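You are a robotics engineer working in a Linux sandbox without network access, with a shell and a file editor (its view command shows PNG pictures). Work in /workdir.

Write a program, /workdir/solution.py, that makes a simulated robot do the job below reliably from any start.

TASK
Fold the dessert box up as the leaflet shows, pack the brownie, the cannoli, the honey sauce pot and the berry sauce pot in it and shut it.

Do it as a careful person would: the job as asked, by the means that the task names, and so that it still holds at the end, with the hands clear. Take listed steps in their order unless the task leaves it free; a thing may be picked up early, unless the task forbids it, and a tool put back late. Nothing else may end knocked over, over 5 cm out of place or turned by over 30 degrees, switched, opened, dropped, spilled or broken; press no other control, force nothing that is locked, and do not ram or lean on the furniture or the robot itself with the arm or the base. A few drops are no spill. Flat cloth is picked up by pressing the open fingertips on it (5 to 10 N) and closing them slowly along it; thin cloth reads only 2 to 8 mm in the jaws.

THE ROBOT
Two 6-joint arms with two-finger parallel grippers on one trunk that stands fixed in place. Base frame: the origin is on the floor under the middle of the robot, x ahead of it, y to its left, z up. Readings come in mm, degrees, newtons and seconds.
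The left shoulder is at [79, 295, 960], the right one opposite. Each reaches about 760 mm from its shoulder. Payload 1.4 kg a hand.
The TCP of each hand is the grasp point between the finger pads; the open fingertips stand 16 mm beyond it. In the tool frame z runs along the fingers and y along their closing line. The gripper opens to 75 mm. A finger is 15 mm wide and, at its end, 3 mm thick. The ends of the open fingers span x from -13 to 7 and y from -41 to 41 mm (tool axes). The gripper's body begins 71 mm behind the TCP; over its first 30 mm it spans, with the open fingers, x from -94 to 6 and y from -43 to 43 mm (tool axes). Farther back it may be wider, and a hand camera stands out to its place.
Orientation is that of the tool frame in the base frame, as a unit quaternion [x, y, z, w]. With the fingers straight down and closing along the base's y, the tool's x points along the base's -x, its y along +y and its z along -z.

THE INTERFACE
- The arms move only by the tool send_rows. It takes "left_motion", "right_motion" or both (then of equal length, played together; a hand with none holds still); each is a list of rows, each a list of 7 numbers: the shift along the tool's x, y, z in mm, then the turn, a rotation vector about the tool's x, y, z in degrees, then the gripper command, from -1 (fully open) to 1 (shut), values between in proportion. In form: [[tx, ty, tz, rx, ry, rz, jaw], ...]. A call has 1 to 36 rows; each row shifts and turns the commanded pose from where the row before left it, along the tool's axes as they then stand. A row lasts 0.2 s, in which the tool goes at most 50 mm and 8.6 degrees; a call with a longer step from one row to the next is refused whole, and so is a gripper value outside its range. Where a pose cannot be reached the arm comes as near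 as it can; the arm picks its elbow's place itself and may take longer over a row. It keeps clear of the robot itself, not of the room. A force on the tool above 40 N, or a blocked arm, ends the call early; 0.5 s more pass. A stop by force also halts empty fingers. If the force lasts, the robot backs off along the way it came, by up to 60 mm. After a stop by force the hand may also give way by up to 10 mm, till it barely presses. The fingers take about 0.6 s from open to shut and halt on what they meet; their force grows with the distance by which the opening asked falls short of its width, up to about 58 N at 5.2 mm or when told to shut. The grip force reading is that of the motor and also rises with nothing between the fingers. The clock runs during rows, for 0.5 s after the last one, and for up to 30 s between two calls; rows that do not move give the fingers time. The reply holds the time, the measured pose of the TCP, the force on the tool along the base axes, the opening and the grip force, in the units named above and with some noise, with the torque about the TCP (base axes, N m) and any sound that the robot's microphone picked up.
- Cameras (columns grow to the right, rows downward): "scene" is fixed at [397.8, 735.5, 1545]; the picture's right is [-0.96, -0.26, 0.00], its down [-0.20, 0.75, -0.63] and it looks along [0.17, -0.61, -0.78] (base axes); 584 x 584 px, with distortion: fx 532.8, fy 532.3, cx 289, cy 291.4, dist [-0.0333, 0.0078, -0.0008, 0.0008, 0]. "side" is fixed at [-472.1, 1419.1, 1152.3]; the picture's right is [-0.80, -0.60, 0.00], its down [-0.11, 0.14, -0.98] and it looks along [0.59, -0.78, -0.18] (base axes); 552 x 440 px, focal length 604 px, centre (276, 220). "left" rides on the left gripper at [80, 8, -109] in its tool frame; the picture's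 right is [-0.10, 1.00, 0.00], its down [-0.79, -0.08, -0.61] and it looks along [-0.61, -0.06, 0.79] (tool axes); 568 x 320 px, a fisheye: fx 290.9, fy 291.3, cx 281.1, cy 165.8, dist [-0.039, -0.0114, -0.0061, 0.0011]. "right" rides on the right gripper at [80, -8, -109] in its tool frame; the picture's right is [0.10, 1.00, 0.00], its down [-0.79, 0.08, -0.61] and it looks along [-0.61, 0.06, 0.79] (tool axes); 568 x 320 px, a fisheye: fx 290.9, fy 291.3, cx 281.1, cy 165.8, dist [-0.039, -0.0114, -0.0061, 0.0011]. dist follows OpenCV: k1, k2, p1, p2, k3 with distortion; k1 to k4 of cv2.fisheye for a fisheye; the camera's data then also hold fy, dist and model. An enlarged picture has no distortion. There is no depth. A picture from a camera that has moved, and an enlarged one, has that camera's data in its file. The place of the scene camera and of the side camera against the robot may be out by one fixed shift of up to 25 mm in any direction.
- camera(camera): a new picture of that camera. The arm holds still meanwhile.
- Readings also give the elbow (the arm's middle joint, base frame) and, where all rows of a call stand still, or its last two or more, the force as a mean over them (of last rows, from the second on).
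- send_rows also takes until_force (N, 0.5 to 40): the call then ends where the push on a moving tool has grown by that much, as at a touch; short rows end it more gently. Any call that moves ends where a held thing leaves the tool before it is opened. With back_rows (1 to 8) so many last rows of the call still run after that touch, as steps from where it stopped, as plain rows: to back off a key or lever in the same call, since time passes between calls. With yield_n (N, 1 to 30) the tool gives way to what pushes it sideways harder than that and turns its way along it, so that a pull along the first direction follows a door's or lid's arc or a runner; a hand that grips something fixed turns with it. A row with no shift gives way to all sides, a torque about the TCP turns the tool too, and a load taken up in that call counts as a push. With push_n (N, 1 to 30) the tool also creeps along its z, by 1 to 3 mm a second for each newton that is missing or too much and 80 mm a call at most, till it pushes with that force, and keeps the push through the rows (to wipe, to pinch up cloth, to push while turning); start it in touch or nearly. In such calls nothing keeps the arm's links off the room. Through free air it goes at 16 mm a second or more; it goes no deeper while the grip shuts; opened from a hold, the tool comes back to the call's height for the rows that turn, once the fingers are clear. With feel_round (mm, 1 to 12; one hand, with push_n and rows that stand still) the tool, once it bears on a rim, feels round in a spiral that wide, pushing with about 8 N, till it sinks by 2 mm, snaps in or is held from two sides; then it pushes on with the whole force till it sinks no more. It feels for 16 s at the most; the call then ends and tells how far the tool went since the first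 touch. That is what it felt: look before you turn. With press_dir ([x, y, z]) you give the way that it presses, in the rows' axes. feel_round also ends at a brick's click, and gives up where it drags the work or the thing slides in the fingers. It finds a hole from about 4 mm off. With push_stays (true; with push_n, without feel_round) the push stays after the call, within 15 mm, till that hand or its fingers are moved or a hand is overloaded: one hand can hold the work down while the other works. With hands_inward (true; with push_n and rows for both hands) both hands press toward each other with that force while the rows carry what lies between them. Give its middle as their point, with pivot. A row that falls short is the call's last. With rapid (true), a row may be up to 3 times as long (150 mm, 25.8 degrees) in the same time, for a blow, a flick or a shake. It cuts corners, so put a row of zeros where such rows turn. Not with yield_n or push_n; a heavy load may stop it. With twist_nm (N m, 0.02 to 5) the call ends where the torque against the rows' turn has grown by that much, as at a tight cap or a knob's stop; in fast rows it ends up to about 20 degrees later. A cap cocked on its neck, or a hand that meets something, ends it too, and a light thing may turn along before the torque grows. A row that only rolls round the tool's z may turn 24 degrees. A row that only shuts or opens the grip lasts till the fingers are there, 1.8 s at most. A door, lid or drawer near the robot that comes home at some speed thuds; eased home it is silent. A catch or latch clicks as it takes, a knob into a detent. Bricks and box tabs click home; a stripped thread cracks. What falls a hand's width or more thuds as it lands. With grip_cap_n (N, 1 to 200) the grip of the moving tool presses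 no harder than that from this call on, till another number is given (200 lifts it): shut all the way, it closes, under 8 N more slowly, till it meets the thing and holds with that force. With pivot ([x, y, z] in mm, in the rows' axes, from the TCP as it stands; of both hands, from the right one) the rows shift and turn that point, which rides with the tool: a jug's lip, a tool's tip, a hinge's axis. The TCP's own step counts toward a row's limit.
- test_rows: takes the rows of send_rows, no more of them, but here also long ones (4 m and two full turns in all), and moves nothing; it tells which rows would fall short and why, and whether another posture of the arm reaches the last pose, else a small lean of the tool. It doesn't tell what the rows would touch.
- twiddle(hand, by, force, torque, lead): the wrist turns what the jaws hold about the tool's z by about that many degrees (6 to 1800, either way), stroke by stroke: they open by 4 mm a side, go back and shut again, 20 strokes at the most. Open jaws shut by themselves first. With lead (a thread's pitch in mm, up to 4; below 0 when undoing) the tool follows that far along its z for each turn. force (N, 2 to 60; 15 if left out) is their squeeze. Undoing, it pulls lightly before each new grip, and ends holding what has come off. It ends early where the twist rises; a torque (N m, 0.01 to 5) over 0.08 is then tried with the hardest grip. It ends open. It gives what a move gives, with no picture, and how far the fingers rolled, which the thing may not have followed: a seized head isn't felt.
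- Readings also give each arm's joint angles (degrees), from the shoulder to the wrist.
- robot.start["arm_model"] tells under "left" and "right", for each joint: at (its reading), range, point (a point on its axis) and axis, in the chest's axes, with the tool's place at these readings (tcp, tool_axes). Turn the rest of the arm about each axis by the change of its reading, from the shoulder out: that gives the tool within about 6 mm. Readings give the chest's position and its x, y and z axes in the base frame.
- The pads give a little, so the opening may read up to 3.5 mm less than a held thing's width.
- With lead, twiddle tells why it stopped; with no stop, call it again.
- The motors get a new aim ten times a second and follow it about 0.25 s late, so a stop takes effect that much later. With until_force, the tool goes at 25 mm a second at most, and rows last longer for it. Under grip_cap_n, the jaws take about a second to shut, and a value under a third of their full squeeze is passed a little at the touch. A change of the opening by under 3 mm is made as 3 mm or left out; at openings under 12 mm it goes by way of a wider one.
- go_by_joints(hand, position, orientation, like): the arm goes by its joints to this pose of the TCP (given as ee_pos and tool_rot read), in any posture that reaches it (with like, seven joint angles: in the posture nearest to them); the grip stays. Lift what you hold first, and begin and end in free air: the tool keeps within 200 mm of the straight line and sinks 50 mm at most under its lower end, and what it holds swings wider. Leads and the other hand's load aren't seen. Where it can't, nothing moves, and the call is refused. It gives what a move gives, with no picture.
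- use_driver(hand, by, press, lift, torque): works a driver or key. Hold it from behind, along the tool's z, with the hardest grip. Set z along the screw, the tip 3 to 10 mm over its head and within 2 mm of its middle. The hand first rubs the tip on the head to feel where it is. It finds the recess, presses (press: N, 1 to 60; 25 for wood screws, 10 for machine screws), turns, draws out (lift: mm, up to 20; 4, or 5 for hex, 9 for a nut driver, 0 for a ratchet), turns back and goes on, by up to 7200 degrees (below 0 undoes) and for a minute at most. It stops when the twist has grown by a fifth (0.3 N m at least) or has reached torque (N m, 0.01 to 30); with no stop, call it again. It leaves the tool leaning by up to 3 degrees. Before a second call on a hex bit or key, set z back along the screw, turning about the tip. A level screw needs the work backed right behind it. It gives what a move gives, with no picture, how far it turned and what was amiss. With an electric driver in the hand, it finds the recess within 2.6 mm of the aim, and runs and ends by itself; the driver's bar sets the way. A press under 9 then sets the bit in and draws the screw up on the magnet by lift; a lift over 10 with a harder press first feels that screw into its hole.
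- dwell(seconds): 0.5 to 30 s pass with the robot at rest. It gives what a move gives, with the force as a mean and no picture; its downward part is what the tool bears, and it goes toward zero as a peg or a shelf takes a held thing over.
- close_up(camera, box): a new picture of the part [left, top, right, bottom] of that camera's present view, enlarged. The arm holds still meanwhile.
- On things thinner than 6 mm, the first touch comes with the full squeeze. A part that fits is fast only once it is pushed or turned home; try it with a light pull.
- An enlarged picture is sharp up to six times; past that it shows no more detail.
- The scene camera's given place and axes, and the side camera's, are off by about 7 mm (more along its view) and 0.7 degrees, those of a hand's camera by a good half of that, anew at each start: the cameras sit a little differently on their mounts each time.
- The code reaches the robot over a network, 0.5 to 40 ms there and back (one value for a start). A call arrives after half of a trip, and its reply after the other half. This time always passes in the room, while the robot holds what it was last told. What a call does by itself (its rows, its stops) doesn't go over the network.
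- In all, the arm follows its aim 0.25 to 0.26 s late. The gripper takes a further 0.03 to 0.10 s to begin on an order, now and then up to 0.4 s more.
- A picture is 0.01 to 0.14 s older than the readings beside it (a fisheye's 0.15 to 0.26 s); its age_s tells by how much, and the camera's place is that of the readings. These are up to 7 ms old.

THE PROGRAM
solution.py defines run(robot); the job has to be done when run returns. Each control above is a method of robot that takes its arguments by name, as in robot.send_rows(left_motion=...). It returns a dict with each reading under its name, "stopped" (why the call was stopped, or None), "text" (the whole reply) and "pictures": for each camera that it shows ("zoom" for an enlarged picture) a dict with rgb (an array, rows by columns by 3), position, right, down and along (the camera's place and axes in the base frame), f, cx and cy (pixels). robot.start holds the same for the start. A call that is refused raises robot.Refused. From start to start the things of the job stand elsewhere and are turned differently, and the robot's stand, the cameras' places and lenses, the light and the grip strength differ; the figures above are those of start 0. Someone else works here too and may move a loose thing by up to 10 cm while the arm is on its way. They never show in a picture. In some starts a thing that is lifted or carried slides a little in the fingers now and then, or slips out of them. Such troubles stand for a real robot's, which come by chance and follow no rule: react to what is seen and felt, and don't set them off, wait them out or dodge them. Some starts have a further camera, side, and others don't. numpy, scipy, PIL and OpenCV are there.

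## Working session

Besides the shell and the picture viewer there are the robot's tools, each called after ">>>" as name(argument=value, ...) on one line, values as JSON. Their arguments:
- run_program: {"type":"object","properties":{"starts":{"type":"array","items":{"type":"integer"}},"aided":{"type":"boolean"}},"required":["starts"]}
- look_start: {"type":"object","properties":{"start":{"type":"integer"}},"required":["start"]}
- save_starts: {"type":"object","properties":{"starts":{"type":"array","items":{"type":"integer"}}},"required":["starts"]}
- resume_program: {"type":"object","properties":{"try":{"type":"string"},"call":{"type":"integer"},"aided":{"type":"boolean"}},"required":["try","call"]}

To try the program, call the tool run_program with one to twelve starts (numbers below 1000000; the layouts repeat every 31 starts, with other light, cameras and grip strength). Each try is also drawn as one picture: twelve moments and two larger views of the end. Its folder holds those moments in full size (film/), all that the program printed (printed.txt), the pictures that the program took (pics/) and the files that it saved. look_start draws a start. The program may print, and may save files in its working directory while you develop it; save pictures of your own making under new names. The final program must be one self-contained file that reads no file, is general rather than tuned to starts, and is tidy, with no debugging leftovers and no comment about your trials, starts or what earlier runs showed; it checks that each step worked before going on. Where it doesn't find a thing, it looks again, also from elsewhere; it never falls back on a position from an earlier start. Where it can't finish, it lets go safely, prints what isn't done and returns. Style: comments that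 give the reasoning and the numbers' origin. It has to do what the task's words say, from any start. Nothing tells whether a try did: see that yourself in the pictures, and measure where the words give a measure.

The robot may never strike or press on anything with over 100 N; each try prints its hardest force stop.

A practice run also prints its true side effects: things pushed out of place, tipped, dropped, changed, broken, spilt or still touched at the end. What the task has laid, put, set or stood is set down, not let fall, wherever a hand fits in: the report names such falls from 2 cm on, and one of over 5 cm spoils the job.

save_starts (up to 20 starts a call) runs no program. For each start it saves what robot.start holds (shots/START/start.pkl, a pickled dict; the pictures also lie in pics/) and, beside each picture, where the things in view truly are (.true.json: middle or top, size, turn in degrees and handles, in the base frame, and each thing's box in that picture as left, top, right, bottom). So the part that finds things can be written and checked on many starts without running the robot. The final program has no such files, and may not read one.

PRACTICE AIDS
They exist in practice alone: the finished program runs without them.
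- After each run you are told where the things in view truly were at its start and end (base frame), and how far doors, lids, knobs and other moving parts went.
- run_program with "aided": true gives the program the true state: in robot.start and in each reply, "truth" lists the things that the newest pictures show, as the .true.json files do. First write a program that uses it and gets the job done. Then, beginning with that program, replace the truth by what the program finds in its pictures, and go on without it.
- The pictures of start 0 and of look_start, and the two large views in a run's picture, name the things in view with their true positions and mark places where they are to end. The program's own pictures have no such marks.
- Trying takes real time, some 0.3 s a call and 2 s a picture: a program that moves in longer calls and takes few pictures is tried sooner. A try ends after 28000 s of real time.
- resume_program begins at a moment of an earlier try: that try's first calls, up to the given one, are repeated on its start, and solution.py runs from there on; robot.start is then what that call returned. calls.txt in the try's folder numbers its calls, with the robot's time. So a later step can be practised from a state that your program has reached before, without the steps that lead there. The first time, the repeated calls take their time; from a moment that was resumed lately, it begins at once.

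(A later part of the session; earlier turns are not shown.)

```bash
cd /workdir; ls dev; wc -l dev/c*.py dev/dbg.py dev/x_tools.py dev/e19.py dev/e18.py
```

```text
an1.py
an2.py
an3.py
an4.py
an5.py
an6.py
an7.py
base.py
c0_core.py
c1_flat.py
c2_box.py
c3_plan.py
cal14.pkl
cal17.pkl
cal19.pkl
cal21.pkl
cal25.pkl
ck
dbg.py
e1.py
e10.py
e11.py
e12.py
e13.py
e14.py
e15.py
e16.py
e17.py
e18.py
e19.py
e2.py
e3.py
e4.py
e5.py
e6.py
e7.py
e8.py
e9.py
env.py
fake.py
fit19.pkl
fit25.pkl
kin.py
lg.py
lock
rect.py
x_tools.py
  400 dev/c0_core.py
  130 dev/c1_flat.py
   78 dev/c2_box.py
  147 dev/c3_plan.py
   94 dev/dbg.py
   36 dev/x_tools.py
   52 dev/e19.py
   44 dev/e18.py
  981 total
```

```bash
cd /workdir; cat dev/c0_core.py dev/c2_box.py dev/c3_plan.py
```

```text
from itertools import product

import cv2
import numpy as np
from scipy.ndimage import map_coordinates
from scipy.optimize import least_squares
from scipy.sparse.csgraph import dijkstra
from scipy.spatial.distance import cdist

X, Y, Z = np.eye(3)
TABLE = 740.0      # height of the table top; the hands are calibrated against what lies on it
CARD = 2.8         # thickness of the board


class Failed(Exception):
    """A step could not be brought to its end."""


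# ---------------------------------------------------------------- geometry

def unit(v):
    v = np.asarray(v, float)
    return v / np.linalg.norm(v)


def cross(a, b):
    a, b = np.asarray(a, float), np.asarray(b, float)
    return a[..., [1, 2, 0]] * b[..., [2, 0, 1]] - a[..., [2, 0, 1]] * b[..., [1, 2, 0]]


def turn(w):
    """Rotation matrix of a rotation vector in degrees."""
    return cv2.Rodrigues(np.radians(np.asarray(w, float)))[0]


def rot(axis, deg):
    return turn(unit(axis) * deg)


def rotvec(R):
    """Rotation vector in degrees of a rotation matrix."""
    v = np.array([R[2, 1] - R[1, 2], R[0, 2] - R[2, 0], R[1, 0] - R[0, 1]]) / 2
    s, c = np.sqrt(v @ v), (np.trace(R) - 1) / 2
    if s < 1e-6:
        return np.degrees(v if c > 0 else cv2.Rodrigues(R)[0].ravel())
    return np.degrees(v * np.arctan2(s, c) / s)


def from_quat(q):
    x, y, z, w = unit(q)
    return np.array([[1 - 2 * (y * y + z * z), 2 * (x * y - z * w), 2 * (x * z + y * w)],
                     [2 * (x * y + z * w), 1 - 2 * (x * x + z * z), 2 * (y * z - x * w)],
                     [2 * (x * z - y * w), 2 * (y * z + x * w), 1 - 2 * (x * x + y * y)]])


def axes(z, x):
    """Tool orientation with the fingers along z and their straight edge towards x."""
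    z, x = unit(z), np.asarray(x, float)
    x = unit(x - z * (x @ z))
    return np.column_stack([x, cross(z, x), z])


def sin(deg):
    return np.sin(np.radians(deg))


def cos(deg):
    return np.cos(np.radians(deg))


def azimuth(v):
    return np.degrees(np.arctan2(v[1], v[0]))


DOWN = axes(-Z, -X)


# ---------------------------------------------------------------- arms

JOINTS = [0, 1, 3, 4, 5, 6]     # the readings list seven joints, of which the third is fixed
TIP = 16.0                      # the fingertips stand this far beyond the TCP
# A joint rests short of its aim by friction / stiffness (degrees); the aim leads it by as much.
SLACK = np.array([0.3, 1.6, 0.95, 1.2, 0.95, 1.0])
# Stiffness of the joints (N m / rad), from how far they give under a known push.
STIFF = np.array([80, 80, 80, 10, 10, 10.0])
MOST_LEAD = 15  # degrees; from about 20 on the robot takes the arm for blocked
FLEX = 0.1      # the links give by this share more, which the motors' readings do not show
# Unknown errors of an arm and their likely size: six joint zeros (degrees), shift (mm) and turn
# of the whole arm against the table, shift and turn of the camera on its mount.
ERRORS = np.array([2, 2, 2, 3, 3, 3, 15, 15, 10, .7, .7, 2, 3, 3, 3, .4, .4, .4])


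class Arm:
    """Kinematics of one arm. Poses are those of the point midway between the fingertips."""

    def __init__(self, name, start):
        self.name = name
        model = start['arm_model'][name]
        chest, origin = np.array(start['chest axes']).T, np.array(start['chest position'])
        self.at = np.array(model['at'])[JOINTS]
        self.limits = np.array(model['range'])[JOINTS]
        self.points = np.array(model['point'])[JOINTS] @ chest.T + origin
        self.axes = np.array([unit(chest @ a) for a in np.array(model['axis'])[JOINTS]])
        tool = chest @ np.array(model['tool_axes']).T
        self.R0 = axes(tool[:, 2], tool[:, 0])
        self.p0 = chest @ model['tcp'] + origin + TIP * self.R0[:, 2]
        self.errors = np.zeros(len(ERRORS))
        self.read(start)
        camera, (p, R) = View(start['pictures'][name]), self.reading
        self.mount = R.T @ (camera.p - p), R.T @ camera.R
        self.aim = self.reading         # the commanded pose, which the rows shift and turn
        self.goal = self.q.copy()       # where the joints are meant to be
        self.way = np.zeros(6)          # the way each joint last went
        self.trim = np.zeros(6)         # what the readings have shown to be missing in the aim
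        self.force = np.zeros(6)
        self.gap = self.width
        self.lost = False               # whether the robot has changed the commanded pose

    def read(self, reply):
        R = from_quat(reply[self.name + '_tool_rot'])
        self.reading = np.array(reply[self.name + '_ee_pos']) + TIP * R[:, 2], R
        self.q = np.array(reply[self.name + '_joint angles'], float)[JOINTS]
        self.width = reply[self.name + '_grip_width']
        self.felt = np.array(reply[self.name + '_force'])

    def chain(self, q):
        """Pose as the robot reckons it, with each joint's place and axis."""
        R, t = np.eye(3), np.zeros(3)
        P, A = np.zeros((6, 3)), np.zeros((6, 3))
        for i in range(6):
            P[i], A[i] = R @ self.points[i] + t, R @ self.axes[i]
            R = R @ turn(self.axes[i] * (q[i] - self.at[i]))
            t = P[i] - R @ self.points[i]
        return R @ self.p0 + t, R @ self.R0, P, A

    def true(self, q, errors=None):
        """The same with the calibrated errors put in."""
        e = self.errors if errors is None else errors
        p, R, P, A = self.chain(q + e[:6])
        W, middle = turn(e[9:12]), np.array([400, 100, TABLE])
        shift = middle + e[6:9] - W @ middle
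        return W @ p + shift, W @ R, P @ W.T + shift, A @ W.T

    def pose(self):
        return self.true(self.q - FLEX * self.lead(self.q, self.force))[:2]

    def missing(self):
        """The further force that would bring the fingertips from where they are to their goal."""
        p, _, P, A = self.true(self.goal)
        J = cross(A, p - P).T
        return np.linalg.solve(J / (1000 * STIFF) @ J.T + 0.3 * np.eye(3), p - self.pose()[0])

    def solve(self, p, R, q, errors=None):
        """Joint readings that put the fingertips at (p, R), or None if out of range."""
        q = np.array(q, float)
        for _ in range(25):
            p0, R0, P, A = self.true(q, errors)
            miss = np.r_[p - p0, 200 * np.radians(rotvec(R @ R0.T))]
            if np.abs(miss).max() < 0.05:
                return q
            J = np.vstack([cross(A, p0 - P).T, 200 * A.T])
            step = np.degrees(np.linalg.solve(J.T @ J + 25 * np.eye(6), J.T @ miss))
            q = np.clip(q + step * min(1, 25 / np.abs(step).max()), *self.limits.T)
        return None

    def room(self, q):
        """Degrees left to the nearest joint limit; the stretched elbow counts as one."""
        return min((q - self.limits[:, 0]).min(), (self.limits[:, 1] - q).min(), q[2] - 22)

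    def lead(self, q, force):
        """How far the aim must lie beyond the joints for the fingertips to exert this force (N) and
        moment (N mm)."""
        p, _, P, A = self.true(q)
        return np.degrees((cross(A, p - P) @ force[:3] + A @ force[3:]) / 1000 / STIFF)

    def trace(self, path, speed):
        """Joint goals, one for each row, through the poses (p, R[, gap[, force]]) of a path."""
        q, gap, force = self.goal, self.gap, self.force
        p, R = self.true(q)[:2]
        steps = []
        for pose in path:
            p1, R1 = np.asarray(pose[0], float), pose[1]
            gap1 = gap if len(pose) < 3 or pose[2] is None else pose[2]
            force1 = np.r_[pose[3] if len(pose) > 3 else [], np.zeros(6)][:6]
            w = rotvec(R1 @ R.T)
            n = int(np.ceil(max(np.linalg.norm(p1 - p) / (0.2 * speed), np.linalg.norm(w) / min(7, speed / 12),
                                np.linalg.norm((force1 - force)[:3]) / 5, 1e-6)))
            for t in np.arange(1, n + 1) / n:
                q = self.solve(p + t * (p1 - p), turn(t * w) @ R, q)
                if q is None:
                    raise Failed('the %s arm does not reach %s' % (self.name, np.round(p1)))
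                steps.append((q, gap1, force + t * (force1 - force)))
            p, R, gap, force = p1, R1, gap1, force1
        return steps

    def rows(self, steps):
        """Rows that lead the joints to these goals against their friction."""
        rows = []
        for q, gap, force in steps:
            change = q - self.goal
            way = np.where(np.abs(change) > 0.08, np.sign(change), self.way)
            self.trim[way != self.way] = 0
            self.goal, self.way, self.gap, self.force = q, way, gap, force
            lead = (1 + FLEX) * self.lead(q, force)
            aim = q + way * SLACK + self.trim + lead * min(1, MOST_LEAD / (np.linalg.norm(lead) + 1e-6))
            p1, R1 = self.chain(np.clip(aim, self.limits[:, 0] + 2, self.limits[:, 1] - 2))[:2]
            p, R = self.aim
            shift, w = (p1 - TIP * R1[:, 2]) - (p - TIP * R[:, 2]), rotvec(R.T @ R1)
            n = int(np.ceil(max(np.linalg.norm(shift) / 49, np.linalg.norm(w) / 8.5, 1e-6)))
            for i in range(n):
                rows.append([float(v) for v in (*(R @ turn(w * i / n)).T @ shift / n, *w / n,
                                                np.clip(1 - gap / 37.5, -1, 1))])
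            self.aim = p1, R1
        return rows


class Rig:
    """The robot: moves the arms along paths and takes pictures."""

    def __init__(self, robot):
        self.robot = robot
        self.left, self.right = Arm('left', robot.start), Arm('right', robot.start)
        self.arms = (self.left, self.right)
        self.reply = robot.start
        self.clicks = 0

    def other(self, arm):
        return self.right if arm is self.left else self.left

    def send(self, rows, **options):
        count = max(map(len, rows.values()))
        rows = {a: r + [[0.0] * 6 + r[-1][6:]] * (count - len(r)) for a, r in rows.items()}
        for i in range(0, count, 36):
            self.reply = self.robot.send_rows(**{a.name + '_motion': r[i:i + 36] for a, r in rows.items()},
                                              **options)
            self.clicks += self.reply['text'].count('click')
            note(self)
            for arm in self.arms:
                arm.read(self.reply)
            short = [arm for arm in rows if arm.name + ' hand out of reach' in self.reply['text']]
            if self.reply['stopped'] or short:
                for arm in rows:     # the commanded pose is then about the measured one
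                    arm.aim, arm.goal, arm.lost = arm.reading, arm.q.copy(), True
                    arm.way, arm.trim, arm.force = np.zeros(6), np.zeros(6), np.zeros(6)
                return False
        return True

    def regain(self, arm):
        """Command the pose that the hand has, so that the commanded pose is known again."""
        reply, name = self.reply, arm.name
        try:
            self.reply = self.robot.go_by_joints(hand=name, position=reply[name + '_ee_pos'],
                                                 orientation=reply[name + '_tool_rot'],
                                                 like=reply[name + '_joint angles'])
        except self.robot.Refused:
            return
        arm.aim, arm.goal, arm.way, arm.lost = arm.reading, arm.q.copy(), np.zeros(6), False
        arm.read(self.reply)

    def move(self, paths, speed=200, wait=0, **options):
        """Play a path for each of the arms given; wait adds rows at rest."""
        steps = {arm: arm.trace(path, speed) for arm, path in paths.items()}
        return self.send({arm: arm.rows(s + s[-1:] * wait) for arm, s in steps.items()}, **options)

    def push(self, arm, paths, speed=100, most=26):
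        """Play paths against a spring: each makes up for the force that the last one lacked."""
        extra = np.zeros(6)
        for path in paths:
            path = [(p, R, gap, force + extra) for p, R, gap, force in path]
            path = [(p, R, gap, force * min(1, most / (np.linalg.norm(force[:3]) + 1e-6))) for p, R, gap, force in path]
            if not self.move({arm: path}, speed):
                return False
            extra[:3] += 0.7 * arm.missing()
            trace(arm, extra)
        return True

    def swing(self, arm, goals, gap=None, wait=0):
        """Go through these joint readings in straight lines in joint space."""
        line = [arm.goal]
        for q in goals:
            n = 1
            while True:     # as few rows as keep each within the robot's limits
                leg = [line[-1] + (q - line[-1]) * t for t in np.arange(n + 1) / n]
                poses = [arm.chain(v)[:2] for v in leg]
                worst = max(max(np.linalg.norm(b[0] - a[0]) / 45, np.linalg.norm(rotvec(b[1] @ a[1].T)) / 8)
                            for a, b in zip(poses, poses[1:]))
                if worst <= 1:
                    break
                n = max(n + 1, int(n * worst))
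            line += leg[1:]
        gap = arm.gap if gap is None else gap
        return self.send({arm: arm.rows([(v, gap, np.zeros(6)) for v in line[1:] + line[-1:] * wait])})

    def settle(self, arms, within=1.5, rounds=3):
        """Work the joints that rest off their goal closer to it. Only for hands in free air."""
        for _ in range(rounds):
            off = [a for a in arms if np.linalg.norm(a.true(a.goal)[0] - a.pose()[0]) > within]
            if not off:
                return
            for arm in off:
                miss = arm.goal - arm.q
                way = np.where(np.abs(miss) > 0.15, np.sign(miss), arm.way)
                arm.trim = np.clip(np.where(way == arm.way, arm.trim + 0.8 * miss, 0), -1.5, 1.5)
                arm.way = way
            self.send({a: a.rows([(a.goal, a.gap, a.force)]) for a in off})

    def look(self, arm):
        """A picture from this hand's camera, with what is needed to place it."""
        return hand_view(arm, self.robot.camera(camera=arm.name)['pictures'][arm.name])


# ---------------------------------------------------------------- cameras

class View:
    """A picture with the place of its camera; the columns of R are right, down and along."""

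    def __init__(self, picture):
        self.rgb = picture['rgb']
        self.p = np.array(picture['position'], float)
        self.R = np.column_stack([picture[k] for k in ('right', 'down', 'along')]).astype(float)
        self.f = np.array([picture['f'], picture.get('fy', picture['f'])])
        self.centre = np.array([picture['cx'], picture['cy']])
        self.dist = picture.get('dist')
        self.fisheye = picture.get('model') == 'fisheye'
        self.smooth = cv2.GaussianBlur(self.rgb.astype(np.float32), (0, 0), 0.7)

    def project(self, points, place=None):
        p, R = place or (self.p, self.R)
        x, y, z = np.moveaxis((points - p) @ R, -1, 0)
        k = self.dist
        if self.fisheye:
            r = np.hypot(x, y) + 1e-9
            t = np.arctan2(r, z)
            t2 = np.minimum(t, 1.3) ** 2
            s = t * (1 + t2 * (k[0] + t2 * (k[1] + t2 * (k[2] + t2 * k[3])))) / r
            a, b = x * s, y * s
        else:
            z = np.maximum(z, 1e-3)
            a, b = x / z, y / z
            if k is not None:
                r2 = np.minimum(a * a + b * b, 1.5)
                g = 1 + r2 * (k[0] + r2 * (k[1] + r2 * k[4]))
                a, b = (a * g + 2 * k[2] * a * b + k[3] * (r2 + 2 * a * a),
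                        b * g + k[2] * (r2 + 2 * b * b) + 2 * k[3] * a * b)
        return np.stack([a, b], -1) * self.f + self.centre

    def inside(self, pixels, margin=3):
        size = np.array(self.rgb.shape[1::-1])
        return ((pixels > margin) & (pixels < size - 1 - margin)).all(-1)

    def colours(self, pixels):
        return np.stack([map_coordinates(self.smooth[..., k], [pixels[..., 1], pixels[..., 0]], order=1)
                         for k in range(3)], -1)


def hand_view(arm, picture):
    view = View(picture)
    R = view.R @ arm.mount[1].T      # the camera's given place tells where the hand was read to be
    view.arm, view.q = arm, arm.solve(view.p - R @ arm.mount[0], R, arm.q, np.zeros(len(ERRORS)))
    if view.q is None:
        view.q = arm.q.copy()
    view.p, view.R = camera_place(view, arm.errors)
    return view


def camera_place(view, errors):
    p, R = view.arm.true(view.q, errors)[:2]
    return p + R @ (view.arm.mount[0] + errors[12:15]), R @ turn(errors[15:18]) @ view.arm.mount[1]


# ---------------------------------------------------------------- clearance

def hand_balls(gap, side):
    """Balls (x, y, z, radius) that fill the hand, from the fingertips, in tool axes."""
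    balls = []
    for s in (-1, 1):
        y = gap / 2
        balls += [(x, s * (y + dy), z, r) for x, dy, z, r in (
            (4, 2, -2, 2.5), (-3, 2, -2, 2.5), (3, 3, -14, 4), (-14, 3, -14, 4), (1, 5, -30, 6), (-13, 5, -30, 6),
            (-27, 5, -30, 6), (-1, 9, -47, 8), (-21, 9, -47, 8), (-41, 9, -47, 8),
            (-5, 14, -67, 12), (-31, 14, -67, 12), (-57, 14, -69, 12), (-84, 14, -74, 10))]
        balls += [(x, s * 30, -93, 15) for x in (-8, -44, -80)]
    balls += [(-8, 0, -93, 15), (-88, 0, -103, 20), (-44, 0, -120, 31), (-44, 0, -155, 31),
              (10, 4 * side, -148, 7), (35, 5 * side, -146, 7), (60, 6 * side, -143, 7), (90, 8 * side, -138, 21)]
    return np.array(balls, float)


def arm_balls(arm, q, gap):
    """Centres and radii of balls that fill the hand, the wrist and the forearm."""
    p, R, P, A = arm.true(q)
    hand = hand_balls(gap, np.sign(arm.points[0, 1]))
    wrist = P[4] + A[4] * ((P[5] - P[4]) @ A[4])     # where the last two axes meet
    link = [(wrist, 33), (wrist + 0.9 * (P[4] - wrist), 33), (P[3] + 12 * A[3], 35), (P[3] - 12 * A[3], 35)]
    link += [(P[3] + t * (P[2] - P[3]), 32) for t in (0.25, 0.5, 0.75)] + [(P[2], 50)]
    return (np.vstack([hand[:, :3] @ R.T + p, [c for c, _ in link]]), np.r_[hand[:, 3], [r for _, r in link]])


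def between(a, b):
    """Least distance between two sets of balls."""
    return (np.linalg.norm(a[0][:, None] - b[0], axis=2) - a[1][:, None] - b[1]).min()


# ---------------------------------------------------------------- the box as it is folded

SIDES = {'left': 1, 'right': -1}


def mirrored(half):
    return half + [(x, -y) for x, y in half[::-1]]


# Each panel: its parent, a point of its crease, the way it lies from there, its outline when flat.
PANELS = {'floor': (None, None, None, mirrored([(-64, 103), (64, 103)])),
          'front': ('floor', (-64, 0), -X, mirrored([(-129.5, 100), (-64, 100)])),
          'back': ('floor', (64, 0), X, mirrored([(64, 100), (128, 100)])),
          'lid': ('back', (128, 0), X, mirrored([(128, 92.5), (254, 92.5)])),
          'flap': ('lid', (254, 0), X, mirrored([(254, 88), (292, 88), (314.8, 65.3)]))}
for name, s in SIDES.items():
    ear = [(68, 100), (70.3, 160.8), (112.4, 160.8), (126.5, 135.6), (127.7, 100)]
    for key, parent, crease, outline in (
            ('front ear', 'front', 100, [(-x, y) for x, y in ear]), ('back ear', 'back', 100, ear),
            ('outer', 'floor', 103, [(-66, 103), (-66, 168), (66, 168), (66, 103)]),
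            ('top', name + ' outer', 168, [(-62, 168), (-62, 175), (62, 175), (62, 168)]),
            ('inner', name + ' top', 175, [(-61.4, 175), (-59.4, 239.4), (59.4, 239.4), (61.4, 175)]),
            ('wing', 'lid', 92, [(133, 92), (139.6, 111.9), (151.5, 125.7), (185.1, 148), (226.7, 148), (249, 92)])):
        PANELS[name + ' ' + key] = parent, (0, s * crease), s * Y, [(x, s * y) for x, y in outline]


class Box(Place):
    """The box: its place and the angle of each crease (0 flat, 90 folded)."""

    def __init__(self, x, y, yaw, angles=None):
        super().__init__(x, y, yaw)
        self.angles = dict(angles or dict.fromkeys(PANELS, 0.0))

    def folded(self, angles):
        return Box(*self.xya, {**self.angles, **angles})

    def frame(self, name):
        """Turn and shift that take a point of the flat blank to its place on this panel."""
        parent, crease, outward, _ = PANELS[name]
        if parent is None:
            return self.R, self.p
        R, t = self.frame(parent)
        crease, fold = np.array([*crease, CARD / 2]), rot(cross(outward, Z), self.angles[name])
        return R @ fold, t + R @ (crease - fold @ crease)

    def on(self, name, point):
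        R, t = self.frame(name)
        return np.asarray(point, float) @ R.T + t

    def pose(self, point, R, gap, finger=None, force=(0, 0, 0), jaw=None):
        """A step of a path, from the box frame: the point is that of the fingertip that lies
        towards `finger` (else the middle), which presses with `force`."""
        point, force = np.asarray(point, float), np.asarray(force, float)
        offset = np.zeros(3) if finger is None else R[:, 1] * np.sign(R[:, 1] @ finger) * gap / 2
        return (self(point - offset), self.R @ R, gap if jaw is None else jaw,
                np.r_[self.R @ force, self.R @ cross(offset, force)])

    def tip(self, arm, finger=None):
        """Where that fingertip is read to be, in the box frame."""
        p, R = arm.pose()
        side = 0 if finger is None else np.sign(R[:, 1] @ self.R @ finger)
        return self.local(p + side * R[:, 1] * arm.width / 2)

    def distance(self, points, names):
        """Distance of each point from the nearest of these panels."""
        best = np.full(len(points), np.inf)
        for name in names:
            R, t = self.frame(name)
            flat, a = (points - t) @ R, np.array(PANELS[name][3], float)
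            edge, to = np.roll(a, -1, 0) - a, flat[:, None, :2] - a
            along = np.clip((to * edge).sum(2) / (edge * edge).sum(1), 0, 1)
            beside = np.linalg.norm(to - along[..., None] * edge, axis=2).min(1)
            side = edge[:, 0] * to[..., 1] - edge[:, 1] * to[..., 0]
            beside[(side >= 0).all(1) | (side <= 0).all(1)] = 0
            best = np.minimum(best, np.hypot(beside, flat[:, 2] - CARD / 2) - CARD / 2)
        return best


# ---------------------------------------------------------------- planning

ARM_GAP = 22     # the robot's own check between the arms is this much wider than my balls at worst


class Sweep:
    """All the balls of an arm along its way, given as (joint readings, gap, ...) steps."""

    def __init__(self, arm, steps):
        balls = [arm_balls(arm, step[0], step[1]) for step in steps]
        self.centres, self.radii = np.vstack([b[0] for b in balls]), np.concatenate([b[1] for b in balls])
        self.room = min(arm.room(step[0]) for step in steps)

    def to_arm(self, other):
        return (cdist(self.centres, other.centres) - self.radii[:, None] - other.radii).min() - ARM_GAP

    def to_box(self, boxes, panels=PANELS, thicker=0):
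        """Clearance from these panels; balls up to radius `thicker` (the fingers' ends) may touch."""
        use = self.radii > thicker
        return min((box.distance(self.centres[use], panels) - self.radii[use]).min() for box in boxes)

    def to_room(self, above=0):
        """Clearance of the hand's body from the table, and of all from the robot's shelf."""
        x, _, z = self.centres.T
        shelf = np.hypot(np.maximum(x - 160, 0), np.maximum(np.abs(z - 832) - 33, 0)) - 12
        table = np.where((self.radii > 9) | (above > 0), z - TABLE - above, np.inf)
        return (np.minimum(shelf, table) - self.radii).min()


def resting(arm):
    return Sweep(arm, [(arm.goal, arm.gap)])


def reach(arm, p, R):
    """Joint readings for a pose, or None."""
    away = p - arm.points[0]
    for roll in (50, -50):
        seed = np.array([0, 30, 85, 60, 90, roll], float)
        seed[0] = arm.at[0] + np.sign(arm.axes[0, 2]) * (azimuth(away) - azimuth(arm.points[3] - arm.points[0]))
        q = arm.solve(p, R, seed)
        if q is not None:
            return q


def follow(arm, path):
    """Steps (joint readings, gap) at the poses of a path, or None where one is out of reach."""
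    steps = []
    for p, R, gap, *_ in path:
        q = arm.solve(p, R, steps[-1][0]) if steps else reach(arm, p, R)
        if q is None:
            return None
        steps.append((q, max(gap, 0)))
    return steps


def travel(rig, arm, pose, box, gap=None):
    """Bring a hand through free air to a pose, round the box and the other arm."""
    gap = (pose[2] if len(pose) > 2 else arm.gap) if gap is None else gap
    q, idle = reach(arm, *pose[:2]), rig.other(arm)
    if q is None:
        raise Failed('the %s arm does not reach %s' % (arm.name, np.round(pose[0])))
    if not idle.force.any() and Sweep(arm, [(q, gap)]).to_arm(resting(idle)) < 10:
        park(rig, idle, box)
    other = resting(idle)
    if arm.lost:
        rig.regain(arm)

    def clearance(line):
        sweep = Sweep(arm, [(v, g) for v in line for g in {arm.gap, gap}])
        return min(sweep.to_arm(other) + 15, sweep.to_box([box]), sweep.to_room(20) + 10)
    nodes = [arm.goal, q, reach(arm, *parked(arm))]
    for end in nodes[:2]:
        p, R = arm.true(end)[:2]
        home = unit((arm.points[0] - p) * [1, 1, 0])
        side = Y * np.sign(arm.points[0, 1])
        for shift in (-70 * R[:, 2], 70 * Z, 150 * Z, 100 * Z + 90 * home, 190 * Z + 90 * home, 100 * Z + 130 * side):
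            nodes.append(arm.solve(p + shift, R, end))
    nodes = [n for n in nodes if n is not None]
    slack = [min(25, clearance([n])) for n in nodes]
    length = cdist(*[np.array(nodes) * [8, 7, 5, 3, 3, 2]] * 2)     # roughly mm at the hand
    cost, checked = length + 30, set()
    while True:     # shortest route; its legs are looked at only when they are wanted
        before = dijkstra(cost, indices=1, return_predecessors=True)[1]
        route = [0]
        while route[-1] != 1:
            route.append(before[route[-1]])
        legs = [leg for leg in zip(route, route[1:]) if leg not in checked]
        if not legs:
            break
        for i, j in legs:
            t = np.linspace(0, 1, int(length[i, j] / 25) + 3)[1:-1]
            wanted = np.interp(t, [0, 0.3, 0.7, 1], [slack[i] if i < 2 else 25, 22, 22, slack[j] if j < 2 else 25])
            line = nodes[i] + t[:, None] * (nodes[j] - nodes[i])
            short = max(min(w, 22) - 3 - clearance([v]) for w, v in zip(wanted, line))
            cost[i, j] = cost[j, i] = length[i, j] + 30 + 100 * max(short, 0)
            checked |= {(i, j), (j, i)}
    rig.swing(arm, [nodes[i] for i in route[1:]], gap)


def park(rig, arm, box):
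    if np.linalg.norm(arm.true(arm.goal)[0] - parked(arm)[0]) > 5:
        travel(rig, arm, parked(arm), box)


def leaning(towards, tilt, roll):
    """Tool orientation whose fingers point down and by `tilt` to this azimuth; unrolled, the
    camera is on the side that the fingers point away from."""
    return rot(Z, towards) @ rot(Y, -tilt) @ rot(Z, roll) @ DOWN


def plan_hold(arm, box, points, work, boxes):
    """The best way to press on the floor, at one of these points, clear of the other arm's work."""
    best = -np.inf, None, None
    for rank, point in enumerate(points):
        point = np.array([*point, CARD])
        heading = azimuth(box(point) - arm.points[0]) - box.xya[2]
        for tilt, aside, roll in product((15, 28, 40), (0, -35, 35), (0, -45, 45, -90, 90)):
            R = leaning(heading + aside, tilt, roll)
            q = reach(arm, *box.pose(point, R, 0)[:2])
            if q is None:
                continue
            sweep = Sweep(arm, [(q, 0)])
            price = 1.5 * rank + tilt / 20 + abs(aside) / 35
            score = min(25, 2 * (sweep.room - 6), sweep.to_room())
            if score - price > best[0]:
                score = min(score, sweep.to_arm(work))
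            if score - price > best[0]:
                score = min(score, sweep.to_box(boxes, list(PANELS)[1:], 4) + 10)
            if score - price > best[0] and arm.solve(box(point + [0, 0, 50]), box.R @ R, q) is not None:
                best = score - price, point, R
    return best


def hold(rig, arm, box, point, R, force=20):
    """Press the floor on the table with the shut fingers."""
    travel(rig, arm, box.pose(point + 45 * Z, R, 0), box)
    rig.move({arm: [box.pose(point + 14 * Z, R, 0)]}, 120)
    point = point - 0.8 * (box.tip(arm) - point) * [1, 1, 0]     # make up for what the soft joints missed
    press = force * unit(0.4 * R[:, 2] - 0.6 * Z)     # partly along the fingers, as the wrist is weak across them
    rig.move({arm: [box.pose(point, R, 0), box.pose(point, R, 0, None, press)]}, 70)


def lift_off(rig, arm, height=45):
    p, R = arm.true(arm.goal)[:2]
    rig.move({arm: [(p, R), (p + height * Z, R)]}, 200)
```

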